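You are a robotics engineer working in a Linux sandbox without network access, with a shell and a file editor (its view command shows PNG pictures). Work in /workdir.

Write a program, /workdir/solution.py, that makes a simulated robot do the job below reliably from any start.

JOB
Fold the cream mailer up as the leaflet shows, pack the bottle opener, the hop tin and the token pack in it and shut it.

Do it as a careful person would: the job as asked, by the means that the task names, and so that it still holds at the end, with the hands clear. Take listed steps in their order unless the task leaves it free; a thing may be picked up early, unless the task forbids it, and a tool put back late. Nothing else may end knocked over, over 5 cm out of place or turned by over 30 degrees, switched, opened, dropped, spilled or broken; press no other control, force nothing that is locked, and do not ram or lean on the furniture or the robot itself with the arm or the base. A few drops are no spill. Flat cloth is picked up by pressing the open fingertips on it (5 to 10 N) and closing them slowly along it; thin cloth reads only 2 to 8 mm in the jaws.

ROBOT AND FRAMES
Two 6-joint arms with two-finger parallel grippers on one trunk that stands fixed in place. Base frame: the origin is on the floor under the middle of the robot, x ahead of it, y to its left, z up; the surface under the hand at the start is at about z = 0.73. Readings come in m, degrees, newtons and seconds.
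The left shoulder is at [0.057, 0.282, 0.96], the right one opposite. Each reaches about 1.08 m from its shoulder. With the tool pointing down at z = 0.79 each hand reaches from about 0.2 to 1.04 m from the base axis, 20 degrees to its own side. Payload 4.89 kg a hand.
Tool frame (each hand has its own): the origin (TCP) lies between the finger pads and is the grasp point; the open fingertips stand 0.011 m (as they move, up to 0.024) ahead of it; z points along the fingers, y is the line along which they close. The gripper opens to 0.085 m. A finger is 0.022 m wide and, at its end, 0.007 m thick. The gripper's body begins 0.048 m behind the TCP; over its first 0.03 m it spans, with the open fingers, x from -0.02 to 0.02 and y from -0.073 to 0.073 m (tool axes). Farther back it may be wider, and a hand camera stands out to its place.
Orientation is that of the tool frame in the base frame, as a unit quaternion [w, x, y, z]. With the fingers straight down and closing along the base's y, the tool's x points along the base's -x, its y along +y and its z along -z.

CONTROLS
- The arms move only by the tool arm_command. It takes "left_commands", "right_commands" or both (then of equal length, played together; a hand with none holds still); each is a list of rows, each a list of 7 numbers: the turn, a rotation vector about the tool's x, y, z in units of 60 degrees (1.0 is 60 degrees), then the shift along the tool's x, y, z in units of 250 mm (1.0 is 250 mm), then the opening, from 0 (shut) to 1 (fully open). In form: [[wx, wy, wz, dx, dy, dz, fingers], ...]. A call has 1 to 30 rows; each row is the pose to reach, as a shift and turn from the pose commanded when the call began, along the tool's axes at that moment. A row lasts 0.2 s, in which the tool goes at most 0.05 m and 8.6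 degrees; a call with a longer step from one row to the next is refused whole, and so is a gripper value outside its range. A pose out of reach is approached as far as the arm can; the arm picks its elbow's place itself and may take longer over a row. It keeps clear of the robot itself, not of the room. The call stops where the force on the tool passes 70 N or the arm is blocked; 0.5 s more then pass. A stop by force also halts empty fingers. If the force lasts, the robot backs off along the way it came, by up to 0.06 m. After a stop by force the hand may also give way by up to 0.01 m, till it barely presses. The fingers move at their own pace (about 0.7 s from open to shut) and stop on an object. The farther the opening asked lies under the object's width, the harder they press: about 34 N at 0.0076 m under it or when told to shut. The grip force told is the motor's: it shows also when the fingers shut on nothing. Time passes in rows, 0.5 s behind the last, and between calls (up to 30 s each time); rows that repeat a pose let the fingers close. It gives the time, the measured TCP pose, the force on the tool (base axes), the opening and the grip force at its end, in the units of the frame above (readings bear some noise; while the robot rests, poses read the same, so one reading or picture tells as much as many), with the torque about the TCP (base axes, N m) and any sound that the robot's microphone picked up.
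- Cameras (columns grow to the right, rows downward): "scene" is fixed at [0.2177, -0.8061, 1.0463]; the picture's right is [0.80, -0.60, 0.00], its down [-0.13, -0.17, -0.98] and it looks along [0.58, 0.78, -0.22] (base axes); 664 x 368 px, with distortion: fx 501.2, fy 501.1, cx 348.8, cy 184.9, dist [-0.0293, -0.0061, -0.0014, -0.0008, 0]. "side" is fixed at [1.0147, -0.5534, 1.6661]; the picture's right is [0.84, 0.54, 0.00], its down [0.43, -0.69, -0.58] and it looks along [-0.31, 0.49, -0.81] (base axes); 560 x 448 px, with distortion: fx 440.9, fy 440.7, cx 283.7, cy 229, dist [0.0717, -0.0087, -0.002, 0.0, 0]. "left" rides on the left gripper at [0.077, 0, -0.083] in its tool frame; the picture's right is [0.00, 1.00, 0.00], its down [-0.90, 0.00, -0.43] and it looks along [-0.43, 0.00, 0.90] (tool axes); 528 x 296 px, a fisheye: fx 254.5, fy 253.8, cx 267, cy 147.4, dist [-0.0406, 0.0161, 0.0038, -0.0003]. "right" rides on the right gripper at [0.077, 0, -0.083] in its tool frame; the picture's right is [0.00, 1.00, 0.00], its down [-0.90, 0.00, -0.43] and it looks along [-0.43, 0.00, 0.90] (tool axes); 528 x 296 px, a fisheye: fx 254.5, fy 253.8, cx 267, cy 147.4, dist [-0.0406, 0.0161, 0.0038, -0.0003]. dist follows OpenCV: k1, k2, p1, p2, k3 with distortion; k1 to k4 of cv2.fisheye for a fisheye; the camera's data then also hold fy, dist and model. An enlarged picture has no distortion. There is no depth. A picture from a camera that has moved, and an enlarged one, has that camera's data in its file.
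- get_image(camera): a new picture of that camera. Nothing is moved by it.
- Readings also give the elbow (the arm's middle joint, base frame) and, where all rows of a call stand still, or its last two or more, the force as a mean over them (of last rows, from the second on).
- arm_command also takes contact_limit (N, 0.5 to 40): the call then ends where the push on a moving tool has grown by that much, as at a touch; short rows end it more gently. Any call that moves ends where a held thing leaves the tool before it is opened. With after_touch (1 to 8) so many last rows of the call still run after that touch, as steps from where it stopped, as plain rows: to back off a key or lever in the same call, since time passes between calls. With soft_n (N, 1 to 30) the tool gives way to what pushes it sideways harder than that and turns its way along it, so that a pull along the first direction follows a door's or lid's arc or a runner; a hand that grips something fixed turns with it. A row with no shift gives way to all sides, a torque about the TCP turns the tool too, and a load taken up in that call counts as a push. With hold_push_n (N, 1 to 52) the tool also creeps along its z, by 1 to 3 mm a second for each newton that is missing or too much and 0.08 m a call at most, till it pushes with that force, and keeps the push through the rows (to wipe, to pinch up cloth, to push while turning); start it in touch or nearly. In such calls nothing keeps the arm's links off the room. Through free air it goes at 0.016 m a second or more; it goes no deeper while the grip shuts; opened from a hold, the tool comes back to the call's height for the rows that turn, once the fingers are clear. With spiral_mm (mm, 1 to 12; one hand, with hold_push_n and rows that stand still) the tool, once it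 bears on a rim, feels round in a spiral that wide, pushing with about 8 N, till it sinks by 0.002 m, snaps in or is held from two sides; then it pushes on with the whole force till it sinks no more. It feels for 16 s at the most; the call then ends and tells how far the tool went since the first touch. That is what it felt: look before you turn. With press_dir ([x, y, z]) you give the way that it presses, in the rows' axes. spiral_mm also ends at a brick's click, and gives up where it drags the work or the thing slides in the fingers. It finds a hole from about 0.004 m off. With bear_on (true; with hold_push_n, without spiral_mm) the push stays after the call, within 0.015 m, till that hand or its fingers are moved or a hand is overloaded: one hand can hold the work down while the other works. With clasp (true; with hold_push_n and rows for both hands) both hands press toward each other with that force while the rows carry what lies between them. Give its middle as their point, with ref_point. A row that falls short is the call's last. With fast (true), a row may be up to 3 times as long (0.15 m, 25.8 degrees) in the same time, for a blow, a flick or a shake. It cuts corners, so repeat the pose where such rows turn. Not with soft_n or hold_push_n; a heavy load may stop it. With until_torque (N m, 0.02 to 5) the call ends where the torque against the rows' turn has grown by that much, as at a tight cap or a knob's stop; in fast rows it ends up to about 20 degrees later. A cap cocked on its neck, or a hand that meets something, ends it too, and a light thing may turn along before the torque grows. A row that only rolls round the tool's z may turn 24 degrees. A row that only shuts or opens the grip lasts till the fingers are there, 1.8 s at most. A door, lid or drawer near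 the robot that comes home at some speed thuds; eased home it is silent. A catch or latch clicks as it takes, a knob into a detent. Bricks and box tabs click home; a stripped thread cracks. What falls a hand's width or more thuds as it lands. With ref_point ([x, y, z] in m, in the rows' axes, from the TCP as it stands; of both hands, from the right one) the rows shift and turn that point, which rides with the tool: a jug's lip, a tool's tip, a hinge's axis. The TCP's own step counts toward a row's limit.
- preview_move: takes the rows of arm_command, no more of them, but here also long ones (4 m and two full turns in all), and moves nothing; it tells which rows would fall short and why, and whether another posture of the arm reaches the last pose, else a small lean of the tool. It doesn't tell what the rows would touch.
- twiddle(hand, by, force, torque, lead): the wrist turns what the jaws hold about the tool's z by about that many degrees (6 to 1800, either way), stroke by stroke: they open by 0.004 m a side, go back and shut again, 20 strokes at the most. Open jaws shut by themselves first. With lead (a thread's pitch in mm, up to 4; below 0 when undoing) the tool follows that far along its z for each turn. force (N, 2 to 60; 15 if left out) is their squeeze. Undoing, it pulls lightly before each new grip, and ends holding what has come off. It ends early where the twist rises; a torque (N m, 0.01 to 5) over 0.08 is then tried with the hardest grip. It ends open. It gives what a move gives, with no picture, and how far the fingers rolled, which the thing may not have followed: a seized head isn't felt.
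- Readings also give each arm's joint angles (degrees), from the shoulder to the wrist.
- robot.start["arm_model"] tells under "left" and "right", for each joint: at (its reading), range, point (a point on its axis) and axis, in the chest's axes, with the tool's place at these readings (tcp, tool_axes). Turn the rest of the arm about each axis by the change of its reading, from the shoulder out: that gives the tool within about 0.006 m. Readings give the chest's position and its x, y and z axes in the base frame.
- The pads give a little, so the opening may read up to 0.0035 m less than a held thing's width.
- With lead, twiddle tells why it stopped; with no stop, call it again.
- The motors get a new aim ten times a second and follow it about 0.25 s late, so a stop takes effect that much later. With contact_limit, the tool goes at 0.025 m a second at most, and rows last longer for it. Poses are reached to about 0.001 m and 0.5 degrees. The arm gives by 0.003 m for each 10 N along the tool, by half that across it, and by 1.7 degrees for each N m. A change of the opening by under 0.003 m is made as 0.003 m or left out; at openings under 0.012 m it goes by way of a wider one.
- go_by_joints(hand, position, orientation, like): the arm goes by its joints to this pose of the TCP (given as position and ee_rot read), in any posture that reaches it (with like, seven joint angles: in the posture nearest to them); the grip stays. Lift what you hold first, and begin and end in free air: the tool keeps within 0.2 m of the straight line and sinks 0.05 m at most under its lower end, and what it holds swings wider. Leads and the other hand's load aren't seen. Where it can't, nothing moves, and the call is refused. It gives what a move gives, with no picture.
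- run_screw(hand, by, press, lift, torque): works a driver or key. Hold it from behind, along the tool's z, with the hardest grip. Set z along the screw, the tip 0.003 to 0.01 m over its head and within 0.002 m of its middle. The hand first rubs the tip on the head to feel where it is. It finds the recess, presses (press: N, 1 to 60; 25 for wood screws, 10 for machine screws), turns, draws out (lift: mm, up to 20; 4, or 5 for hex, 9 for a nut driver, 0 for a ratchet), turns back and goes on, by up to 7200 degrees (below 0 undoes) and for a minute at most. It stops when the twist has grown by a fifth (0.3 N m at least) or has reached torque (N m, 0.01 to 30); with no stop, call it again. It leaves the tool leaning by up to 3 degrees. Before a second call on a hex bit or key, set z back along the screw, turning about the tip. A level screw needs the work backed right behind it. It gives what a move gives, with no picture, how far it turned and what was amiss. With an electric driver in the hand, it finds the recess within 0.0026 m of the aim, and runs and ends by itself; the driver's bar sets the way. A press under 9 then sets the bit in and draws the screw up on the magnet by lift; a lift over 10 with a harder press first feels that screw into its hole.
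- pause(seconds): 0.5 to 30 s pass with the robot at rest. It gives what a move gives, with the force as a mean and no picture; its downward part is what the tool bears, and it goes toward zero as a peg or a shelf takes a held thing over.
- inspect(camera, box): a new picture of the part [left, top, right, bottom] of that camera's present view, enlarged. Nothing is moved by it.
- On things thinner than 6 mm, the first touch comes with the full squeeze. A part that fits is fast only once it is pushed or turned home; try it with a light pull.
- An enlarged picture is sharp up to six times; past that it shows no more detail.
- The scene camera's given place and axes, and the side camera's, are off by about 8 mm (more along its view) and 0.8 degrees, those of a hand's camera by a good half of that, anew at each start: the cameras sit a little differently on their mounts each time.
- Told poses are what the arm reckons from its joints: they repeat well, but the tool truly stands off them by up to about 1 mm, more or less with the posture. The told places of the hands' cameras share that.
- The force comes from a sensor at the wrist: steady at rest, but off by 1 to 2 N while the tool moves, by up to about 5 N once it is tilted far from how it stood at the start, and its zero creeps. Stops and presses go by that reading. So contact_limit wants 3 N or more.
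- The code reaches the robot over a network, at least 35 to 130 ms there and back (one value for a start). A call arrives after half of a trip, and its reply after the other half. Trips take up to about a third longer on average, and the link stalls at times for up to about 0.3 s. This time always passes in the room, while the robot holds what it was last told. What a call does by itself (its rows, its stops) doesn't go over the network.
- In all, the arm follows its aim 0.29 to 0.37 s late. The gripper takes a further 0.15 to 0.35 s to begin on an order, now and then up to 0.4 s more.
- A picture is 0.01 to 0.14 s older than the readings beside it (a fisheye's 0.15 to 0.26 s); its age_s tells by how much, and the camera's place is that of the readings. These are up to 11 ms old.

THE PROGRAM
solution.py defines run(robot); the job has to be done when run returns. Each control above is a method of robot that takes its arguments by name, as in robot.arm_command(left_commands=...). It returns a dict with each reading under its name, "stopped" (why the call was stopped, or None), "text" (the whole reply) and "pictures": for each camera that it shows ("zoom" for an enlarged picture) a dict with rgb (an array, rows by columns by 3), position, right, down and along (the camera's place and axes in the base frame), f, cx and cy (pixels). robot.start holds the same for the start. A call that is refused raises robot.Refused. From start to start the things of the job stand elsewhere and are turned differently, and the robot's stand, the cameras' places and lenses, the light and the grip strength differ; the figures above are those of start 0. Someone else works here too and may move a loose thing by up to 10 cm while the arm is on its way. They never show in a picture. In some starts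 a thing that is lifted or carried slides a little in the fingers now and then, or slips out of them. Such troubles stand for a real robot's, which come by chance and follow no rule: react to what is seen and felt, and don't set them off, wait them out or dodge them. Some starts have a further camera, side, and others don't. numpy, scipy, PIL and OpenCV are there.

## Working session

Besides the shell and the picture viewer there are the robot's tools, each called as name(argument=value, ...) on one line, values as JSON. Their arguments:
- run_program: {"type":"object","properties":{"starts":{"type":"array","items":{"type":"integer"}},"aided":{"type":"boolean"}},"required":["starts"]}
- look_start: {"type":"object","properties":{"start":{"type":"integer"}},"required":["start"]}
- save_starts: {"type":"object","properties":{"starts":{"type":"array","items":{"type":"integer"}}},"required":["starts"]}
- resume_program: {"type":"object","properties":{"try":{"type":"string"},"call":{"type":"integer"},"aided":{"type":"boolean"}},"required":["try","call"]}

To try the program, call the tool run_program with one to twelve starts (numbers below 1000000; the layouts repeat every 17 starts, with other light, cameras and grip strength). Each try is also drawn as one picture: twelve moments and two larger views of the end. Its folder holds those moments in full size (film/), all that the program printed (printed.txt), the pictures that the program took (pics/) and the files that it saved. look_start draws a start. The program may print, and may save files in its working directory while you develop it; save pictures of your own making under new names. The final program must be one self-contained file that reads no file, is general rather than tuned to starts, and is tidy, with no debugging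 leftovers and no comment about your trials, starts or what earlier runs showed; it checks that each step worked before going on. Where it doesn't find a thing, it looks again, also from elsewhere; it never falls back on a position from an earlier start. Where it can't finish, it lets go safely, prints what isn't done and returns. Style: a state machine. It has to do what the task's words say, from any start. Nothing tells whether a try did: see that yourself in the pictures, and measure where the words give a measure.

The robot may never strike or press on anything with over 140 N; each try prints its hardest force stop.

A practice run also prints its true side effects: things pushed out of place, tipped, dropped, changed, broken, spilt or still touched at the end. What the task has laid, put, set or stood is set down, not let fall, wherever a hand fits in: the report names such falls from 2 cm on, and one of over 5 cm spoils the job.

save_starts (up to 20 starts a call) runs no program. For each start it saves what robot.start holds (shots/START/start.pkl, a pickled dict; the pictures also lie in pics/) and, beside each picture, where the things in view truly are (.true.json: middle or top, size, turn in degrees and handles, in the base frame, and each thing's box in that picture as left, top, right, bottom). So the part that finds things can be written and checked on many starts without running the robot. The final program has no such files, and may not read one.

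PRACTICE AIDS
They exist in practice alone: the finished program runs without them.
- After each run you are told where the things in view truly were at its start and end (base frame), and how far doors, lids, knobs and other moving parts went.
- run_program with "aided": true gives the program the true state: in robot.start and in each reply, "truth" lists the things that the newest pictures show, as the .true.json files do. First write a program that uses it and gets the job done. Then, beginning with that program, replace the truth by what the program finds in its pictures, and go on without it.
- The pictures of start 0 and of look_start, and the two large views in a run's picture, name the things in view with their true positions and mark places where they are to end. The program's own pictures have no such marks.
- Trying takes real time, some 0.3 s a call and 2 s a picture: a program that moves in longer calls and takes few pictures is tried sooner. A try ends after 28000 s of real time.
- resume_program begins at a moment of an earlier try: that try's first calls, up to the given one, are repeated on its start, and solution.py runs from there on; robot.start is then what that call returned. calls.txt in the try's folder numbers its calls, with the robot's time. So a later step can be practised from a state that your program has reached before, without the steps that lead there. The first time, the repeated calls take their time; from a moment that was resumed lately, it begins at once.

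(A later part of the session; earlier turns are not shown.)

```bash
cd /workdir; wc -l src/*.py dev/*.py; cat src/a_geom.py src/b_vis.py
```

```text
   208 src/a_geom.py
   368 src/b_vis.py
   104 src/c_rig.py
    99 src/d_plan.py
   122 src/e_moves.py
   591 src/f_job.py
   124 dev/core.py
    72 dev/dry.py
    27 dev/e1.py
    28 dev/e10.py
    17 dev/e11.py
    16 dev/e12.py
     6 dev/e13.py
     5 dev/e14.py
     4 dev/e15.py
     4 dev/e16.py
     8 dev/e17.py
    11 dev/e18.py
    14 dev/e19.py
    34 dev/e2.py
    14 dev/e20.py
     6 dev/e21.py
     7 dev/e22.py
     4 dev/e23.py
    14 dev/e24.py
    32 dev/e3.py
    32 dev/e4.py
    27 dev/e5.py
    26 dev/e6.py
    24 dev/e7.py
    23 dev/e8.py
    33 dev/e9.py
     7 dev/ed.py
    92 dev/hooks.py
     7 dev/layouts.py
    89 dev/lib.py
    12 dev/load.py
   158 dev/sim.py
   212 dev/steps.py
   108 dev/steps_old.py
     7 dev/util.py
    33 dev/v1.py
    11 dev/v3.py
  2840 total
"""Folds the cream mailer, packs the opener, the tin and the token pack in it and shuts it.

Lengths are in mm and angles in degrees. In the mailer's own frame X runs from the middle of its
bottom toward the lid, Y to the left and Z up from the table. A hand or side is +1 (left) or -1
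(right). A pose is (TCP position, rotation matrix, opening).
"""
import re
from collections import Counter

import cv2
import numpy as np
from scipy.spatial.transform import Rotation

EX, EY, EZ = np.eye(3)
DOWN = np.diag([-1.0, 1.0, -1.0])
TABLE = 730.0
CARD = 3.0
HAND = {1: 'left', -1: 'right'}
SIDE = {1: 'L', -1: 'R'}


class Setback(Exception):
    """A step did not work out; it may be tried again."""


# ---------------------------------------------------------------------------------------------
# Geometry
# ---------------------------------------------------------------------------------------------

def turn(axis, angle):
    return cv2.Rodrigues(np.asarray(axis, float) * np.radians(angle))[0]


def wrap(angle, period=360):
    return (angle + period / 2) % period - period / 2


def aim(ahead=0, left=0, roll=0):
    """The tool pointing down, rolled, then tipped to point ahead and to the left."""
    return turn(EX, left) @ turn(EY, -ahead) @ DOWN @ turn(EZ, roll)


def tip_reach(opening):
    """How far the fingertips stand ahead of the TCP."""
    return np.sqrt(57.5 ** 2 - (opening / 2 - 5.7) ** 2) - 34.5


def tip_at(point, rot, opening=0, offset=(0, 0, 0)):
    """The pose that brings the middle of the fingertips, plus a tool offset, to the point."""
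    lever = np.add(offset, (0, 0, tip_reach(opening)))
    return np.asarray(point, float) - rot @ lever, rot, opening


def touching(point, normal, rot, gap=0):
    """The pose in which the shut fingertips just touch a face at the point."""
    normal = np.asarray(normal, float)
    stand_off = 11 * abs(rot[:, 0] @ normal) + 7.5 * abs(rot[:, 1] @ normal) + gap
    return tip_at(np.add(point, stand_off * normal), rot)


def shifted(pose, x=0, y=0, z=0):
    return pose[0] + (x, y, z), pose[1], pose[2]


def opened(pose, opening):
    return pose[0], pose[1], opening


def swung(pose, axis, angle, pivot):
    rot = turn(axis, angle)
    return rot @ (pose[0] - pivot) + pivot, rot @ pose[1], pose[2]


def tip_dip(pose):
    """How far the lowest corner of the fingertips lies under their middle."""
    return np.abs(pose[1][2, :2]) @ (11, pose[2] / 2 + 7.5)


def arm_foot(hand):
    return np.array([60.0, 420 * hand, 960])


def spare_reach(hand, pose):
    """How much farther than a pose in the base frame the arm can stretch."""
    x, y, z = pose[0] - 242 * pose[1][:, 2] - arm_foot(hand)
    return 817 - np.hypot(np.sqrt(max(x * x + y * y - 133 ** 2, 0)) - 100, z)


def leant(hand, pose, lean):
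    """The pose tipped outward, away from the arm's foot, with the fingertips as high as before."""
    tip = pose[0] + pose[1][:, 2] * tip_reach(pose[2])
    axis = np.cross(tip - arm_foot(hand), EZ)
    tipped = swung(pose, axis / np.linalg.norm(axis), lean, tip)
    return shifted(tipped, z=tip_dip(tipped) - tip_dip(pose))


def lean_needed(hand, pose, lift=0):
    """The least lean with which the arm reaches the pose, also when it is lifted."""
    return next((lean for lean in range(0, 40, 2) if spare_reach(hand, shifted(leant(hand, pose, lean), z=lift)) > 18), 40)


def within_reach(hand, pose, lift=0):
    return leant(hand, pose, lean_needed(hand, pose, lift))


class Frame:
    """A place and heading on the table. Called with a pose, it gives that pose in the base frame."""

    def __init__(self, x, y, yaw, z=0.0):
        self.x, self.y, self.yaw = x, y, yaw
        self.origin = np.array([x, y, TABLE + z])
        self.rot = turn(EZ, yaw)

    def point(self, local):
        return np.asarray(local, float) @ self.rot.T + self.origin

    def local(self, point):
        return (np.asarray(point, float) - self.origin) @ self.rot

    def __call__(self, pose):
        return self.point(pose[0]), self.rot @ pose[1], pose[2]


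class Slab:
    """A convex outline with a thickness; it may hang on another slab by a crease."""

    def __init__(self, outline, parent=None, pivot=(0, 0), axis=EX, z=(0, CARD)):
        corners = np.array(outline, float)
        if cv2.contourArea(corners.astype(np.float32), True) < 0:
            corners = corners[::-1]
        self.corners, self.parent, self.axis, self.z = corners, parent, axis, z
        self.pivot = np.array([*pivot, CARD / 2])
        sides = np.roll(corners, -1, 0) - corners
        lengths = np.linalg.norm(sides, axis=1)
        self.normals = sides[:, ::-1] * (1, -1) / lengths[:, None]
        self.offsets = (self.normals * corners).sum(1)
        rim = []
        for corner, side, length, normal in zip(corners, sides, lengths, self.normals):
            count = int(length / 7 + 0.5)
            for k in range(count):
                rim += [[*(corner + side * (k + 0.5) / count), level, *side / length, 0, *normal, 0] for level in z]
        self.rim, self.along, self.outward = np.split(np.array(rim), 3, axis=1)

    def covers(self, points, margin=0.0):
        return (points[:, :2] @ self.normals.T < self.offsets + margin).all(1)


def mailer_panels():
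    """F and B are the front and back walls. Per side: e ears, o outer wall, t its top, i inner wall, w wing."""
    def both_halves(half):
        return half + [(x, -y) for x, y in half[::-1]]

    panels = {
        'base': Slab(both_halves([(-61.6, 103.2), (61.6, 103.2)])),
        'F': Slab(both_halves([(-124.5, 100), (-61.6, 100)]), 'base', (-61.6, 0), EY),
        'B': Slab(both_halves([(61.6, 100), (124.5, 100)]), 'base', (61.6, 0), -EY),
        'lid': Slab(both_halves([(124.5, 93), (244, 93)]), 'B', (124.5, 0), -EY),
        'flap': Slab(both_halves([(244, 88), (278, 88), (294, 82), (300.5, 66)]), 'lid', (244, 0), -EY),
    }
    ear = [(123, 100), (121, 132), (107.5, 157), (69, 157), (65, 153), (65, 100)]
    wing = [(127, 92), (140, 119), (163, 138), (177.5, 146), (218, 146), (237, 92)]
    for s, k in SIDE.items():
        for name, parent, crease, outline in (
                ('eF', 'F', 100, [(-x, y) for x, y in ear]),
                ('eB', 'B', 100, ear),
                ('o', 'base', 103.2, [(-63.5, 103.2), (63.5, 103.2), (63.5, 166.3), (-63.5, 166.3)]),
                ('t', 'o' + k, 166.3, [(-60, 166.3), (60, 166.3), (60, 173.2), (-60, 173.2)]),
                ('i', 't' + k, 173.2, [(-59.5, 173.2), (59.5, 173.2), (56, 234.5), (-56, 234.5)]),
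                ('w', 'lid', 92, wing)):
            panels[name + k] = Slab([(x, y * s) for x, y in outline], parent, (0, crease * s), EX * s)
    return panels


MAILER = mailer_panels()
INTERIOR = Slab([(-60, -95), (60, -95), (60, 95), (-60, 95)])
ITEMS = {
    'bottle opener': {
        'handle': Slab([(-60, -12), (17, -12), (17, 12), (-60, 12)], z=(0, 18)),
        'head': Slab([(17, -9), (40, -19), (55, -19), (60, -14), (60, 14), (55, 19), (40, 19), (17, 9)], z=(7.5, 10.5))},
    'token pack': {'pack': Slab([(-37.5, -23), (37.5, -23), (37.5, 23), (-37.5, 23)], z=(0, 18))},
    'hop tin': {'tin': Slab([27.2 * turn(EZ, a)[:2, 0] for a in range(0, 360, 18)], z=(0, 19))},
}


def placement(folds, name, model=MAILER):
    """Rotation and shift that take a panel from the flat blank to where the folds put it."""
    slab = model[name]
    if slab.parent is None:
        return np.eye(3), np.zeros(3)
    rot, shift = placement(folds, slab.parent, model)
    fold = turn(slab.axis, folds.get(name, 0))
    return rot @ fold, shift + rot @ (slab.pivot - fold @ slab.pivot)


def on_panel(folds, name, x, y, z=CARD / 2):
    rot, shift = placement(folds, name)
    return rot @ (x, y, z) + shift


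def outer_normal(folds, name):
    return -placement(folds, name)[0][:, 2]


def pushing(folds, name, x, y, rot, gap=0):
    """The shut fingertips on the outer face of a panel."""
    return touching(on_panel(folds, name, x, y, 0), outer_normal(folds, name), rot, gap)


# ---------------------------------------------------------------------------------------------
# Pictures
# ---------------------------------------------------------------------------------------------

OWN_FINGERS = np.array([(-25, 14), (25, 14), (42, 36), (50, 80), (92, 72), (215, 160),
                        (-215, 160), (-92, 72), (-50, 80), (-42, 36)])


def sample(image, pixels):
    flat = pixels.reshape(-1, 2).astype(np.float32)
    padded = np.resize(flat, (len(flat) // 512 + 1, 512, 2))
    values = cv2.remap(image, padded, None, cv2.INTER_LINEAR, borderMode=cv2.BORDER_CONSTANT)
    return values.reshape(-1, *image.shape[2:])[:len(flat)].reshape(*pixels.shape[:-1], *image.shape[2:])


class Camera:
    """What is learnt about a hand's camera: how it sits off its told place, and how it shows the table."""

    def __init__(self):
        self.mount = np.zeros(6)
        self.table = None


class View:
    """A picture of a hand's camera, taken with the fingers shut."""

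    def __init__(self, picture, camera):
        self.lens, self.camera, self.mount = picture, camera, camera.mount
        self.told_origin = np.array(picture['position']) * 1000
        self.told_axes = np.array([picture['right'], picture['down'], picture['along']])
        self.colour = np.log(cv2.GaussianBlur(picture['rgb'].astype(np.float32), (0, 0), 0.6) + 10)
        height, width = self.colour.shape[:2]
        centre = np.array([picture['cx'], picture['cy']])
        self.clear = np.zeros((height, width), np.float32)
        cv2.circle(self.clear, tuple(map(int, centre)), int(picture['f']), 1, -1)
        cv2.fillPoly(self.clear, [(OWN_FINGERS * picture['f'] / 254.5 + centre).astype(np.int32)], 0)
        self.clear[:2] = self.clear[-2:] = 0
        gx, gy = (cv2.Sobel(self.colour, cv2.CV_32F, *order) / 8 for order in ((1, 0), (0, 1)))
        tensor = np.dstack([(gx * gx).mean(2), (gx * gy).mean(2), (gy * gy).mean(2)]) * self.clear[..., None]
        self.tensors = {blur: cv2.GaussianBlur(tensor, (0, 0), blur) if blur else tensor for blur in (0, 1.5, 3)}

    @property
    def origin(self):
        return self.told_origin + self.mount[:3] @ self.told_axes

    def project(self, points):
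        seen = (points - self.origin) @ (turn(self.mount[3:], 1) @ self.told_axes).T
        off_axis = np.hypot(seen[..., 0], seen[..., 1]) + 1e-9
        angle = np.arctan2(off_axis, seen[..., 2])
        radius = angle * np.polyval([*self.lens['dist'][3::-1], 1], np.minimum(angle, 1.3) ** 2)
        scale = (radius / off_axis)[..., None] * (self.lens['f'], self.lens['fy'])
        return seen[..., :2] * scale + (self.lens['cx'], self.lens['cy'])

    def project_edges(self, points, along):
        """The pixels of edge points, and the unit normals of the edges there."""
        pixels = self.project(points)
        step = self.project(points + along) - pixels
        return pixels, step[..., ::-1] * (1, -1) / (np.linalg.norm(step, axis=-1, keepdims=True) + 1e-9)

    def contrast(self, pixels, normals, blur=0):
        """How much more the colour changes across the normals than along the edge."""
        xx, xy, yy = np.moveaxis(sample(self.tensors[blur], pixels), -1, 0)
        across = xx * normals[..., 0] ** 2 + 2 * xy * normals[..., 0] * normals[..., 1] + yy * normals[..., 1] ** 2
        return np.sqrt(np.maximum(across - 1.5 * (xx + yy - across), 0))

    def colours(self, points):
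        """The log colours at the points, and whether they are in clear view."""
        pixels = self.project(points)
        return sample(self.colour, pixels), sample(self.clear, pixels) > 0.99

    def learn_table_colour(self):
        """Takes the warmer half of what lies in the middle of the reach for the table."""
        x, y = np.meshgrid(np.arange(560, 900, 10.0), np.arange(-450, 560, 10.0))
        colours, clear = self.colours(np.dstack([x, y, np.full_like(x, TABLE)]))
        colours = colours[clear]
        warmth = colours[:, 0] - colours[:, 2]
        self.camera.table = np.median(colours[warmth > np.percentile(warmth, 45)], 0)


class Shape:
    """A model of slabs with its place (x, y, yaw, z) and fold angles, to be matched with views."""

    def __init__(self, model, state):
        self.model, self.state = model, dict(state)

    @property
    def frame(self):
        return Frame(self.state['x'], self.state['y'], self.state['yaw'], self.state.get('z', 0))

    def rims(self):
        """Points along all slab edges with their directions and outward normals, in the shape's frame."""
        parts = []
        for name, slab in self.model.items():
            rot, shift = placement(self.state, name, self.model)
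            middle = slab.rim * (1, 1, 0) + (0, 0, np.mean(slab.z))
            parts.append(np.hstack([slab.rim @ rot.T + shift, slab.along @ rot.T, slab.outward @ rot.T,
                                    (middle + 2.5 * slab.outward) @ rot.T + shift]))
        return np.split(np.vstack(parts), 4, axis=1)

    def hidden(self, points, view):
        """Which of the points, given in the shape's frame, the shape hides from the view."""
        eye = self.frame.local(view.origin)
        hidden = np.zeros(len(points), bool)
        for name, slab in self.model.items():
            rot, shift = placement(self.state, name, self.model)
            start, end = (points - shift) @ rot, (eye - shift) @ rot
            for level in slab.z:
                part = (level - start[:, 2]) / (end[2] - start[:, 2] + 1e-9)
                hidden |= (part > 1e-4) & (part < 1) & slab.covers(start + part[:, None] * (end - start))
        return hidden

    def showing(self, views, names=None):
        """For each view, the indices of the rim points that should show as edges in it."""
        points, _, outward, beside = self.rims()
        free = np.concatenate([np.full(len(slab.rim), names is None or name in names)
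                               for name, slab in self.model.items()])
        for name, slab in self.model.items():
            rot, shift = placement(self.state, name, self.model)
            local = (beside - shift) @ rot
            free &= ~(slab.covers(local, 0.3) & (local[:, 2] > slab.z[0] - 0.3) & (local[:, 2] < slab.z[1] + 0.3))
        free = np.flatnonzero(free)
        chosen = []
        for view in views:
            clear = sample(view.clear, view.project(self.frame.point(points[free]))) > 0.99
            chosen.append(free[clear & ~self.hidden(points[free] + 0.2 * outward[free], view)])
        return chosen

    def edges(self, views, chosen):
        points, along, _, _ = self.rims()
        frame = self.frame
        return [view.project_edges(frame.point(points[k]), along[k] @ frame.rot.T) for view, k in zip(views, chosen)]

    def support(self, views, names=None, blur=0):
        """From 0 to 1, how well the pictures bear out the edges that should show."""
        values = np.concatenate([view.contrast(*edge, blur)
                                 for view, edge in zip(views, self.edges(views, self.showing(views, names)))])
        return float((values / (values + 0.04)).sum() / (len(values) + 8))

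    def search(self, views, reach, swing, step, keep=1):
        """Tries a grid of shifts and turns; returns the best few states."""
        points, along, _, _ = self.rims()
        chosen = [k[::max(1, len(k) // 90)] for k in self.showing(views)]
        line = np.arange(-reach, reach + 0.1, step)
        shifts = np.array([(dx, dy, 0) for dx in line for dy in line])
        yaw_step = np.degrees(step / np.linalg.norm(points[:, :2], axis=1).max()) * 1.2
        found = []
        for dyaw in np.linspace(-swing, swing, 2 * int(np.ceil(swing / yaw_step)) + 1):
            frame = Frame(self.state['x'], self.state['y'], self.state['yaw'] + dyaw, self.state.get('z', 0))
            score = np.zeros(len(shifts))
            for view, k in zip(views, chosen):
                if len(k):
                    normals = view.project_edges(frame.point(points[k]), along[k] @ frame.rot.T)[1]
                    pixels = view.project(frame.point(points[k]) + shifts[:, None])
                    values = view.contrast(pixels, normals, 3 if step > 5 else 1.5)
                    score += (values / (values + 0.04)).sum(1)
            best = score.argmax()
            found.append((score[best], dict(self.state, x=frame.x + shifts[best, 0], y=frame.y + shifts[best, 1],
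                                            yaw=frame.yaw)))
        return [state for _, state in sorted(found, key=lambda pair: -pair[0])[:keep]]

    def scan(self, views, fold, angles, names):
        """Sets a fold to the angle at which the named panels match best."""
        scores = [Shape(self.model, {**self.state, fold: a}).support(views, names, 1.5) for a in angles]
        self.state[fold] = float(angles[int(np.argmax(scores))])

    def fit(self, views, keys=('x', 'y', 'yaw'), windows=(6, 4, 3, 2), mounts=()):
        """Pulls the edges onto the pictures' by adjusting the keys of the state and any camera mounts."""
        slots = [(self.state, key) for key in keys] + [(mount, k) for mount in mounts for k in range(6)]
        spreads = np.array([20.0] * len(keys) + [3, 3, 3, 0.5, 0.5, 0.5] * len(mounts))
        for key in keys:
            self.state.setdefault(key, 0.0)
        prior = np.array([holder[key] for holder, key in slots[:len(keys)]] + [0.0] * 6 * len(mounts))
        for window in windows:
            chosen = self.showing(views)
            edges = self.edges(views, chosen)
            steps = np.arange(-window, window + 0.1, 0.25)
            misses, weights = [], []
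            for view, (pixels, normals) in zip(views, edges):
                profile = view.contrast(pixels[:, None] + steps[:, None] * normals[:, None], normals[:, None])
                profile = profile * np.exp(-0.5 * (steps / (1.2 * window)) ** 2)
                peak = profile.max(1, keepdims=True)
                near = np.abs(steps - steps[profile.argmax(1)][:, None]) < 1.3
                mass = np.maximum(profile - 0.6 * peak, 0) * near + 1e-9
                misses.append((mass * steps).sum(1) / mass.sum(1))
                weights.append(peak[:, 0] ** 2 / (peak[:, 0] ** 2 + 0.05 ** 2))
            misses, weights = np.concatenate(misses), np.concatenate(weights)
            slopes = []
            for holder, key in slots:
                holder[key] += 0.05
                slopes.append(np.concatenate([((moved[0] - pixels) * normals).sum(1) / 0.05 for moved, (pixels, normals)
                                              in zip(self.edges(views, chosen), edges)]))
                holder[key] -= 0.05
            slopes = np.array(slopes).T
            drift = np.array([holder[key] for holder, key in slots]) - prior
            change = np.zeros(len(slots))
            for _ in range(5):
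                robust = 0.3 * weights / (1 + ((misses - slopes @ change) / (0.3 * window)) ** 2)
                change = np.linalg.solve(slopes.T * robust @ slopes + np.diag(spreads ** -2),
                                         slopes.T * robust @ misses - drift / spreads ** 2)
            for (holder, key), delta in zip(slots, change):
                holder[key] += delta
        return self


class Grid:
    """Square cells over the table, rows along x and columns along y."""

    def __init__(self, low=(250, -800), high=(1150, 850), cell=5.0):
        self.low, self.cell = np.array(low, float), cell
        self.x, self.y = np.meshgrid(*(np.arange(a, b, cell) for a, b in zip(low, high)), indexing='ij')

    def tints(self, view, height):
        """Red, green and blue against the table's colour at that height, and which cells the view shows."""
        colours, clear = view.colours(np.dstack([self.x, self.y, np.full_like(self.x, TABLE + height)]))
        return np.moveaxis(colours - view.camera.table, -1, 0), clear

    def evidence(self, views, height, measure):
        """A measure of the tints, held between -1 and 1 and averaged over the views."""
        total, count = 0.0, 1e-3
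        for view in views:
            tints, clear = self.tints(view, height)
            total, count = total + np.clip(measure(*tints), -1, 1) * clear, count + clear
        return (total / count).astype(np.float32)

    def covered(self, slabs, frames):
        """The cells under the slabs in any of the frames."""
        mask = np.zeros(self.x.shape, np.uint8)
        for frame in frames:
            for slab in slabs:
                corners = (slab.corners @ frame.rot[:2, :2].T + frame.origin[:2] - self.low) / self.cell
                cv2.fillPoly(mask, [np.round(corners[:, ::-1] * 8).astype(np.int32)], 1, shift=3)
        return mask > 0

    def distance(self, mask):
        """From each cell to the nearest cell of the mask."""
        return cv2.distanceTransform((~mask).astype(np.uint8), cv2.DIST_L2, 5).clip(0, 1e3) * self.cell

    def match(self, evidence, model, yaws, allowed=True):
        """Where and how turned a model has most evidence inside its outline and least around it."""
        size = np.ceil(max(np.hypot(*slab.corners.T).max() for slab in model.values()) / self.cell + 6) * self.cell
        patch = Grid((-size, -size), (size + 1, size + 1), self.cell)
        best = (-np.inf, None)
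        for yaw in yaws:
            inside = patch.covered(model.values(), [Frame(0, 0, yaw)])
            around = ~inside & (patch.distance(inside) <= 4 * self.cell)
            scores = sum(weight * cv2.filter2D(evidence, -1, (mask / mask.sum()).astype(np.float32),
                                               borderType=cv2.BORDER_CONSTANT)
                         for mask, weight in ((inside, 0.5), (around, -0.5)))
            scores = np.where(allowed, scores, -1)
            k = np.unravel_index(scores.argmax(), scores.shape)
            if scores[k] > best[0]:
                best = (float(scores[k]), {'x': self.x[k], 'y': self.y[k], 'yaw': float(yaw)})
        return best


def like_table(red, green, blue):
    return 1 - np.sqrt(((blue - red) / 0.2) ** 2 + ((green - (red + blue) / 2) / 0.08) ** 2
                       + ((red + green + blue) / 2.1) ** 2)


def like_card(red, green, blue):
    return (blue - red) / 0.12 - 1.4


def like_pack(red, green, blue):
    return (red - green - 0.35) / 0.25


def like_tin(red, green, blue):
    return (green - (red + blue) / 2 - 0.25) / 0.15


def like_opener(red, green, blue):
    return np.min([(-green - 0.18) / 0.15, (blue - green) / 0.045 - 1, (0.14 - np.abs(red - green - 0.02)) / 0.05], 0)


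LOOKS_LIKE = {'bottle opener': like_opener, 'token pack': like_pack, 'hop tin': like_tin}
SYMMETRY = {'bottle opener': 360, 'token pack': 180, 'hop tin': 18}


def find_blank(views):
    grid = Grid(cell=6.0)
    _, state = grid.match(grid.evidence(views, CARD, like_card), MAILER, range(0, 360, 4))
    blank = Shape(MAILER, state)
    blank.state = blank.search(views, 9, 3, 3)[0]
    return blank.fit(views)


def carried_by(fold):
    """The panel of a fold and all that hang on it."""
    return [fold] + [name for child, slab in MAILER.items() if slab.parent == fold for name in carried_by(child)]


def track(mailer, views, loose):
    """The mailer as the views show it, from what was last known; the loose folds are sought anew."""
    for reach, swing, step, keep in ((15, 4, 3, 1), (120, 40, 8, 3)):
        states = mailer.search(views, reach, swing, step, keep)
        if keep > 1 and mailer.state['F'] < 25:
            states.append({**mailer.state, **find_blank(views).state})
        found = []
        for state in states:
            shape = Shape(MAILER, state).fit(views, windows=(step + 2, 4))
            for fold in loose:
                shape.scan(views, fold, range(-30 * fold.startswith('e'), 121, 3), carried_by(fold))
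            found.append(shape.fit(views, ['x', 'y', 'yaw', *loose], (4, 3, 2)))
        best = max(found, key=lambda shape: shape.support(views))
        if best.support(views) > 0.4:
            return best
    raise Setback('the mailer is not where it was')


def find_item(name, views, grid, allowed=True, floor=0.0, heading=None):
    """The item's shape, or None where the allowed cells do not show it. A heading tells its likely way round."""
    model = ITEMS[name]
    body = {key: slab for key, slab in model.items() if key != 'head'}
    evidence = grid.evidence(views, floor + 16, LOOKS_LIKE[name])
    keys = ('x', 'y') if name == 'hop tin' else ('x', 'y', 'yaw')

    def head_shows(shape):
        return shape.support(views, ['head']) + 0.4 * (heading is not None and abs(wrap(shape.frame.yaw - heading)) < 90)

    for _ in range(3):
        score, state = grid.match(evidence, body, range(0, SYMMETRY[name], 10), allowed)
        if score < 0.28:
            return None
        shapes = [Shape(model, dict(state, z=floor))]
        if 'head' in model:
            x, y, _ = shapes[0].frame.point((-43, 0, 0))
            shapes.append(Shape(model, dict(x=x, y=y, z=floor, yaw=state['yaw'] + 180)))
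        for shape in shapes:
            shape.state = shape.search(views, 9, 8 * ('yaw' in keys), 3)[0]
            shape.fit(views, keys, (4, 3, 2))
        shape = max(shapes, key=head_shows)
        shape.score = score, [round(shape.support(views, list(body)), 2)] + [round(head_shows(s), 2) for s in shapes if 'head' in model]  # dev
        if shape.support(views, list(body)) > 0.42:
            return shape
        allowed = allowed & (np.hypot(grid.x - state['x'], grid.y - state['y']) > 70)
    return None


class Table:
    """The table as the views show it: its near edge, its top, and what stands on it beside the job's things."""

    def __init__(self, views, blank):
        self.grid = grid = Grid()
        card = grid.distance(grid.covered(MAILER.values(), [blank.frame])) < 15
        xs, ys = grid.x[:, 0], grid.y[0]
        layers = [(view, like_table(*tints), clear) for view in views for tints, clear in [grid.tints(view, 0)]]
        rises = np.zeros(len(xs))
        for view, likeness, clear in layers:
            seen = clear & ~card & (np.abs(grid.y - blank.frame.y) < 450) & (grid.x < view.origin[0] + 10)
            values = np.clip(likeness, -0.5, 0.7)
            for k in (1, 2, 3, 4, 5):
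                rises[5:-5] += ((np.roll(values, -k, 0) - np.roll(values, k, 0))
                                * np.roll(seen, -k, 0) * np.roll(seen, k, 0)).sum(1)[5:-5]
        self.edge = float(xs[np.where(xs < blank.frame.x, rises, 0).argmax()])
        rows = (grid.x > self.edge + 20) & (grid.x < self.edge + 350)
        bare = np.where(card, 1, grid.evidence(views, 0, like_table))[rows[:, 0]]
        gaps = ys[np.percentile(bare, 60, axis=0) < 0.47]
        self.profile = np.percentile(bare, 60, axis=0)  # dev
        self.right = max(gaps[gaps < blank.frame.y - 200], default=ys[0])
        self.left = min(gaps[gaps > blank.frame.y + 200], default=ys[-1])
        self.top = (grid.x > self.edge) & (grid.x < self.edge + 600) & (grid.y > self.right) & (grid.y < self.left)
        strange = np.all([(likeness < -0.4) | ~clear for _, likeness, clear in layers], 0)
        strange &= ~card & (grid.distance(~self.top) > 20)
        _, labels, stats, _ = cv2.connectedComponentsWithStats(strange.astype(np.uint8))
        large = strange & (stats[labels, cv2.CC_STAT_AREA] * grid.cell ** 2 > 7000)
        self.obstacles = grid.distance(grid.distance(large) > 50) > 50
```

```bash
cd /workdir; cat src/c_rig.py src/d_plan.py src/e_moves.py
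```

```text
# ---------------------------------------------------------------------------------------------
# The robot
# ---------------------------------------------------------------------------------------------

def rotation_vector(start, end):
    """The turn from one orientation to another, in degrees about the first one's axes."""
    return np.degrees(Rotation.from_matrix(start.T @ end).as_rotvec())


class Rig:
    """The two arms, driven along poses in the base frame, and their cameras."""

    def __init__(self, robot):
        self.robot, self.reading = robot, robot.start
        self.cameras = {hand: Camera() for hand in HAND}
        self.aims = {hand: (self.position(hand), self.rotation(hand), min(85, self.gap(hand))) for hand in HAND}
        self.adrift = set(HAND)
        self.clicks = 0
        self.load = None

    def position(self, hand):
        return np.array(self.reading[HAND[hand] + '_position']) * 1000

    def rotation(self, hand):
        return Rotation.from_quat(np.roll(self.reading[HAND[hand] + '_ee_rot'], -1)).as_matrix()

    def force(self, hand):
        return np.array(self.reading[HAND[hand] + '_contact_force'], float)

    def gap(self, hand):
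        return self.reading[HAND[hand] + '_opening'] * 1000

    def tip_height(self, hand):
        """How high the lowest corner of the fingertips stands over the table."""
        pose = self.position(hand), self.rotation(hand), self.gap(hand)
        return pose[0][2] + pose[1][2, 2] * tip_reach(pose[2]) - tip_dip(pose) - TABLE

    def call(self, control, **arguments):
        try:
            reply = getattr(self.robot, control)(**arguments)
        except self.robot.Refused as refusal:
            raise Setback(f'{control} was refused: {refusal}')
        if 'left_position' in reply:
            self.reading = reply
        self.clicks += str(reply.get('heard')).count('click')
        return reply

    def views(self, hands=HAND):
        return [View(self.call('get_image', camera=HAND[hand])['pictures'][HAND[hand]], self.cameras[hand])
                for hand in hands]

    def wait(self, seconds):
        self.call('pause', seconds=seconds)

    def rows(self, paths, step, swing):
        """Cuts the hands' paths into rows of one length that are short enough."""
        rows = {hand: [self.aims[hand]] for hand in paths}
        for k in range(max(map(len, paths.values()))):
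            legs = {hand: (rows[hand][-1], path[min(k, len(path) - 1)]) for hand, path in paths.items()}
            count = int(np.ceil(max(max(np.linalg.norm(b[0] - a[0]) / step, 0.5,
                                        np.linalg.norm(rotation_vector(a[1], b[1])) / swing) for a, b in legs.values())))
            for hand, (a, b) in legs.items():
                rows[hand] += [(a[0] + (b[0] - a[0]) * part, a[1] @ turn(rotation_vector(a[1], b[1]), part), b[2])
                               for part in np.arange(1, count + 1) / count]
        return {hand: path[1:] for hand, path in rows.items()}

    def move(self, paths, step=48, swing=8.3, **options):
        """Leads each hand through its poses. Tells whether a touch, where one is watched for, ended the move."""
        restarts = 0
        while all(paths.values()):
            rows = self.rows(paths, step, swing)
            commands = {}
            for hand, path in rows.items():
                place, rot, _ = self.aims[hand]
                commands[HAND[hand] + '_commands'] = [
                    np.r_[rotation_vector(rot, pose[1]) / 60, (pose[0] - place) @ rot / 250, pose[2] / 85].tolist()
                    for pose in path[:30]]
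            reply = self.call('arm_command', **commands, **options)
            stop, short = reply['stopped'], 'out of reach' in reply['text']
            row = re.search(r'row (\d+)', stop or '')
            done = int(row.group(1)) if row else 30
            astray = bool(stop or short or 'hold_push_n' in options)
            for hand, path in rows.items():
                self.aims[hand] = path[:done][-1]
                if astray or hand in self.adrift:
                    self.aims[hand] = self.position(hand), self.rotation(hand), self.aims[hand][2]
            self.adrift = (self.adrift | set(HAND if stop else rows)) if astray else self.adrift - set(rows)
            if short:
                raise Setback('a pose was out of reach')
            if stop and 'left the tool' in stop and self.load is None and restarts < 5:
                restarts, done = restarts + 1, done - 1
            elif stop and 'contact_limit' in options and 'left the tool' not in stop:
                return True
            elif stop:
                raise Setback(stop)
            paths = {hand: path[done:] for hand, path in rows.items()}
        return False

    def bear_down(self, hand, newtons):
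        """Presses straight down where the hand is, and keeps the push."""
        pose = self.aims[hand]
        self.move({hand: [pose] * 2}, hold_push_n=newtons, bear_on=True, press_dir=(-pose[1][2]).tolist())


# ---------------------------------------------------------------------------------------------
# Room on the table
# ---------------------------------------------------------------------------------------------

OVERHANG = 38
ITEM_MARGIN = 12
SIDE_ROOM = [Slab([(-50, -400), (65, -400), (65, 400), (-50, 400)])]
LID_ROOM = [Slab([(170, -280), (330, -280), (330, 0), (170, 0)])]


def work_place(table, frame):
    """Where the box is folded up: square to the robot, wholly on the table and clear of the trunk."""
    return Frame(max(frame.x, table.edge + 115, 515), frame.y, 0)


def route(start, goal, pivot=None):
    """Closely spaced frames from start to goal; with a pivot, the blank turns there about its middle."""
    yaw = wrap(start.yaw)
    stops = [(start.x, start.y, yaw)]
    if pivot is not None:
        stops += [(*(pivot - 55 * turn(EZ, a)[:2, 0]), a) for a in np.linspace(yaw, 0, int(abs(yaw) / 6) + 2)]
    stops = np.array(stops + [(goal.x, goal.y, 0)])
    frames = [Frame(*stops[0])]
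    for a, b in zip(stops, stops[1:]):
        count = int(np.abs((b - a) / (25, 25, 6.1)).max()) + 1
        frames += [Frame(*place) for place in np.linspace(a, b, count + 1)[1:]]
    return frames


def room_to_fold(table, frames):
    """The cells that the card and the hands sweep from the flat blank's route on."""
    grid, goal = table.grid, frames[-1]
    return (grid.covered(MAILER.values(), frames) | grid.covered(LID_ROOM, [goal])
            | grid.covered(SIDE_ROOM, [work_place(table, goal)]))


def plan_route(table, start, items, ys):
    """The way of the flat blank to the table's near edge, at one of the ys, that keeps clear of what stands about."""
    grid = table.grid
    near_obstacles = grid.distance(table.obstacles) < 25
    near_items = [grid.distance(grid.covered(item.model.values(), [item.frame])) < ITEM_MARGIN for item in items]
    plans = []
    for y in ys:
        goal = Frame(table.edge + 124.5 - OVERHANG, y, 0)
        pivots = [np.array([table.edge + inset, y]) for inset in (200, 225)]
        for pivot in [None] * int(abs(wrap(start.yaw)) < 25) + pivots:
            frames = route(start, goal, pivot)
            swept = room_to_fold(table, frames[1:])
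            cost = (10 * (swept & near_obstacles).sum() + 25 * sum((swept & cells).any() for cells in near_items)
                    + abs(y) * 0.3 + 1.5 * len(frames) + 60 * (pivot is not None))
            plans.append((cost, frames))
    return min(plans, key=lambda plan: plan[0])[1]


def corner_finger(end, diagonal, roll, gap, z):
    """The shut fingers in the notch between an outer wall and an ear, at one end of the flat blank."""
    rot = aim(roll=roll)
    half = np.abs(rot[:2, :2]) @ (11, 7.5) + gap
    return tip_at((-end * diagonal * (63.5 + half[0]), end * (157 + half[1]), z), rot)


def plan_stroke(table, frames):
    """The notches in which two fingers can take the blank farthest along the frames.

    Returns the frames covered, the diagonal, the end of the blank that the left hand takes, and the roll.
    """
    strokes = []
    for diagonal in (1, -1):
        for end in (1, -1):
            count, stretch = 0, 0
            for frame in frames:
                poses = {hand: frame(corner_finger(end * hand, diagonal, 0, 0, 0)) for hand in HAND}
                spare = min(spare_reach(hand, pose) for hand, pose in poses.items())
                left, right = poses[1][0], poses[-1][0]
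                if left[1] - right[1] < 120 or min(left[0], right[0]) < table.edge + 5 or spare < -115:
                    break
                count, stretch = count + 1, max(stretch, -spare)
            middle = (frames[0].yaw + frames[max(count - 1, 0)].yaw) / 2
            strokes.append((count - stretch / 10 * (count > 1), frames[:count], diagonal, end, 90 * round(middle / 90)))
    return max(strokes, key=lambda stroke: (len(stroke[1]) > 1, stroke[0]))[1:]


def parking_place(table, needed, item, others, hand, middle):
    """The nearest free spot for an item on its hand's side of the table."""
    grid = table.grid
    radius = max(np.hypot(*slab.corners.T).max() for slab in item.model.values())
    taken = needed | ~table.top
    for other in others:
        taken |= grid.distance(grid.covered(other.model.values(), [other.frame])) < 15
    room = np.minimum(grid.distance(taken), grid.distance(table.obstacles) - 45) - radius
    cost = np.hypot(grid.x - item.frame.x, grid.y - item.frame.y) + 50 * np.maximum(35 - room, 0)
    reach = np.hypot(grid.x - arm_foot(hand)[0], grid.y - arm_foot(hand)[1])
    cost[((grid.y - middle) * hand < 0) | (reach > 830) | (room < 5)] = np.inf
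    k = np.unravel_index(cost.argmin(), cost.shape)
    if np.isinf(cost[k]):
        raise Setback('no free spot on the table')
    return np.array([grid.x[k], grid.y[k]])


# ---------------------------------------------------------------------------------------------
# Poses and paths, in the mailer's frame
# ---------------------------------------------------------------------------------------------

def looking(hand, height=235):
    return tip_at((-60, 165 * hand, height), aim(12, -8 * hand))


def aside(hand):
    return tip_at((-50, 280 * hand, 170), aim())


def pinching(hand, angle, opening, y):
    """The jaws on the front wall, which stands at the angle."""
    rot = turn(EY, angle - 90) @ aim(roll=90 * hand)
    return opened(tip_at(on_panel({'F': angle}, 'F', -91.6, y), rot, CARD), opening)


def front_wall_finger(angle):
    """Up to 70 degrees the finger's narrow side carries the wall's edge; from there on its tip pushes."""
    if angle <= 70:
        return tip_at(on_panel({'F': angle}, 'F', -124.5, -30, 0), aim(20, 10), 0, (-11, 0, -20))
    return pushing({'F': angle}, 'F', -108, -30, aim(np.interp(angle, (80, 120), (20, 22)),
                                                     np.interp(angle, (80, 120), (10, 20))))


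UNDER_LID = turn(EZ, 18) @ aim(0, 58, 90)


def lid_lifter(angle):
    """The finger that carries the tuck flap's edge and so raises the lid and the back wall."""
    return tip_at(on_panel({'B': angle - 5, 'lid': 7}, 'flap', 264, -88, 0), UNDER_LID, 0, (11, -7.5, -22))


def ear_finger(side, wall, standing, angle, gap=0):
    name = 'e' + wall + SIDE[side]
    if wall == 'F':
        x, y, rot = -97, 140, aim(18 - angle / 6, -50 * side)
    else:
        x, y = 97, np.interp(angle, (30, 70), (146, 140))
        rot = aim(np.interp(angle, (-35, 0, 40, 146), (-10, 3, 20, 12)), -55 * side)
    return pushing({wall: standing, name: angle}, name, x, y * side, rot, gap)


def side_folds(side, outer, top=0, inner=0):
    return {letter + SIDE[side]: angle for letter, angle in zip('oti', (outer, top, inner))}


def side_lifter(side, angle):
    """The finger that carries the inner wall's edge and so raises the whole side."""
    edge = on_panel(side_folds(side, angle), 'i' + SIDE[side], -10, 234 * side, 0)
    return tip_at(edge, aim(0, -45 * side), 0, (0, -14.5 * side, -24))


def side_pusher(side, outer, top=0):
    return pushing(side_folds(side, outer, top), 'i' + SIDE[side], -10, 213 * side, aim(0, -45 * side))


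def side_roller(side, rolled, lean, opening=None, y=224):
    """The inner finger on the inner wall, rolled in that far; the outer finger backs the outer wall."""
    top = min(95, rolled * 0.8)
    point = on_panel(side_folds(side, 90, top, rolled - top), 'i' + SIDE[side], -10, y * side, 0)
    if opening is None:
        opening = (105.5 - abs(point[1])) / np.cos(np.radians(lean)) + max(0, -37 * np.tan(np.radians(lean)))
    return tip_at(point, aim(0, -lean * side), opening, (0, -side * opening / 2, 0))


def flap_grip(standing, angle, opening):
    """The left hand's jaws on the tuck flap of the upright lid."""
    rot = turn(EY, 90 - standing - angle) @ aim(0, -55, -90)
    return opened(tip_at(on_panel({'B': standing, 'flap': angle}, 'flap', 272, 60), rot, CARD), opening)


def wing_grip(side, angle, out, standing, lid=0, opening=None, gap=0):
    """One finger on the wing, that far out from its crease; the other one behind the lid."""
    name = 'w' + SIDE[side]
    folds = {'B': standing, 'lid': lid, name: angle}
    rot = turn(EY, 90 - standing - lid) @ aim(0, -70 * side, -90 * side)
    normal, back = outer_normal(folds, name), outer_normal(folds, 'lid')
    finger = on_panel(folds, name, 182, (92 + out) * side, 0)
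    finger = finger + normal * (11 * abs(rot[:, 0] @ normal) + 3.75 * abs(rot[:, 1] @ normal) + gap)
    if opening is None:
        opening = (on_panel(folds, 'lid', 182, 0, 0) - finger) @ back - 3.75
    return tip_at(finger + back * (opening / 2 + 3.75), rot, opening)


def astride_lid(lid, flap, lean, out, opening=None):
    """The open jaws astride the crease between lid and flap, the front finger that far out on the flap."""
    folds = {'B': 90, 'lid': lid, 'flap': flap}
    rot = aim(lean, 0, -90)
    flap_normal, lid_normal = outer_normal(folds, 'flap'), outer_normal(folds, 'lid')
    closing = rot[:, 1] * np.sign(rot[0, 1])
    finger = on_panel(folds, 'flap', 244 + out, 50, 0) + flap_normal * max(0, 7.5 * closing @ flap_normal)
    if opening is None:
        opening = (on_panel(folds, 'lid', 200, 50, 0) - finger) @ lid_normal / (closing @ lid_normal)
    return tip_at(finger + closing * opening / 2, rot, opening)


def on_lid(lid, lean):
    """The rear one of the open fingers on top of the lid."""
    rot = aim(lean, 0, -90)
    return tip_at(on_panel({'B': 90, 'lid': lid}, 'lid', 204, 50, 0), rot, 70, (0, 35 * np.sign(rot[0, 1]), 0))


class Packing:
    """How an item is gripped (place along it, width, rolls) and where and how turned it goes down in the box."""

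    def __init__(self, along, width, rolls, spot, heading, lean=(0, 0)):
        self.along, self.width, self.rolls = along, width, rolls
        self.spot, self.heading, self.lean = np.array(spot, float), heading, lean

    def grip(self, roll):
        return tip_at((self.along, 0, 4), aim(roll=roll), self.width)


PACKING = {
    'bottle opener': Packing(-10, 24, (0, 180), (0, 10), -90, (4, 0)),
    'token pack': Packing(0, 75, (90, -90), (-21, -17), 90),
    'hop tin': Packing(0, 54, (0,), (-17, 36), 0, (0, 6)),
}
```

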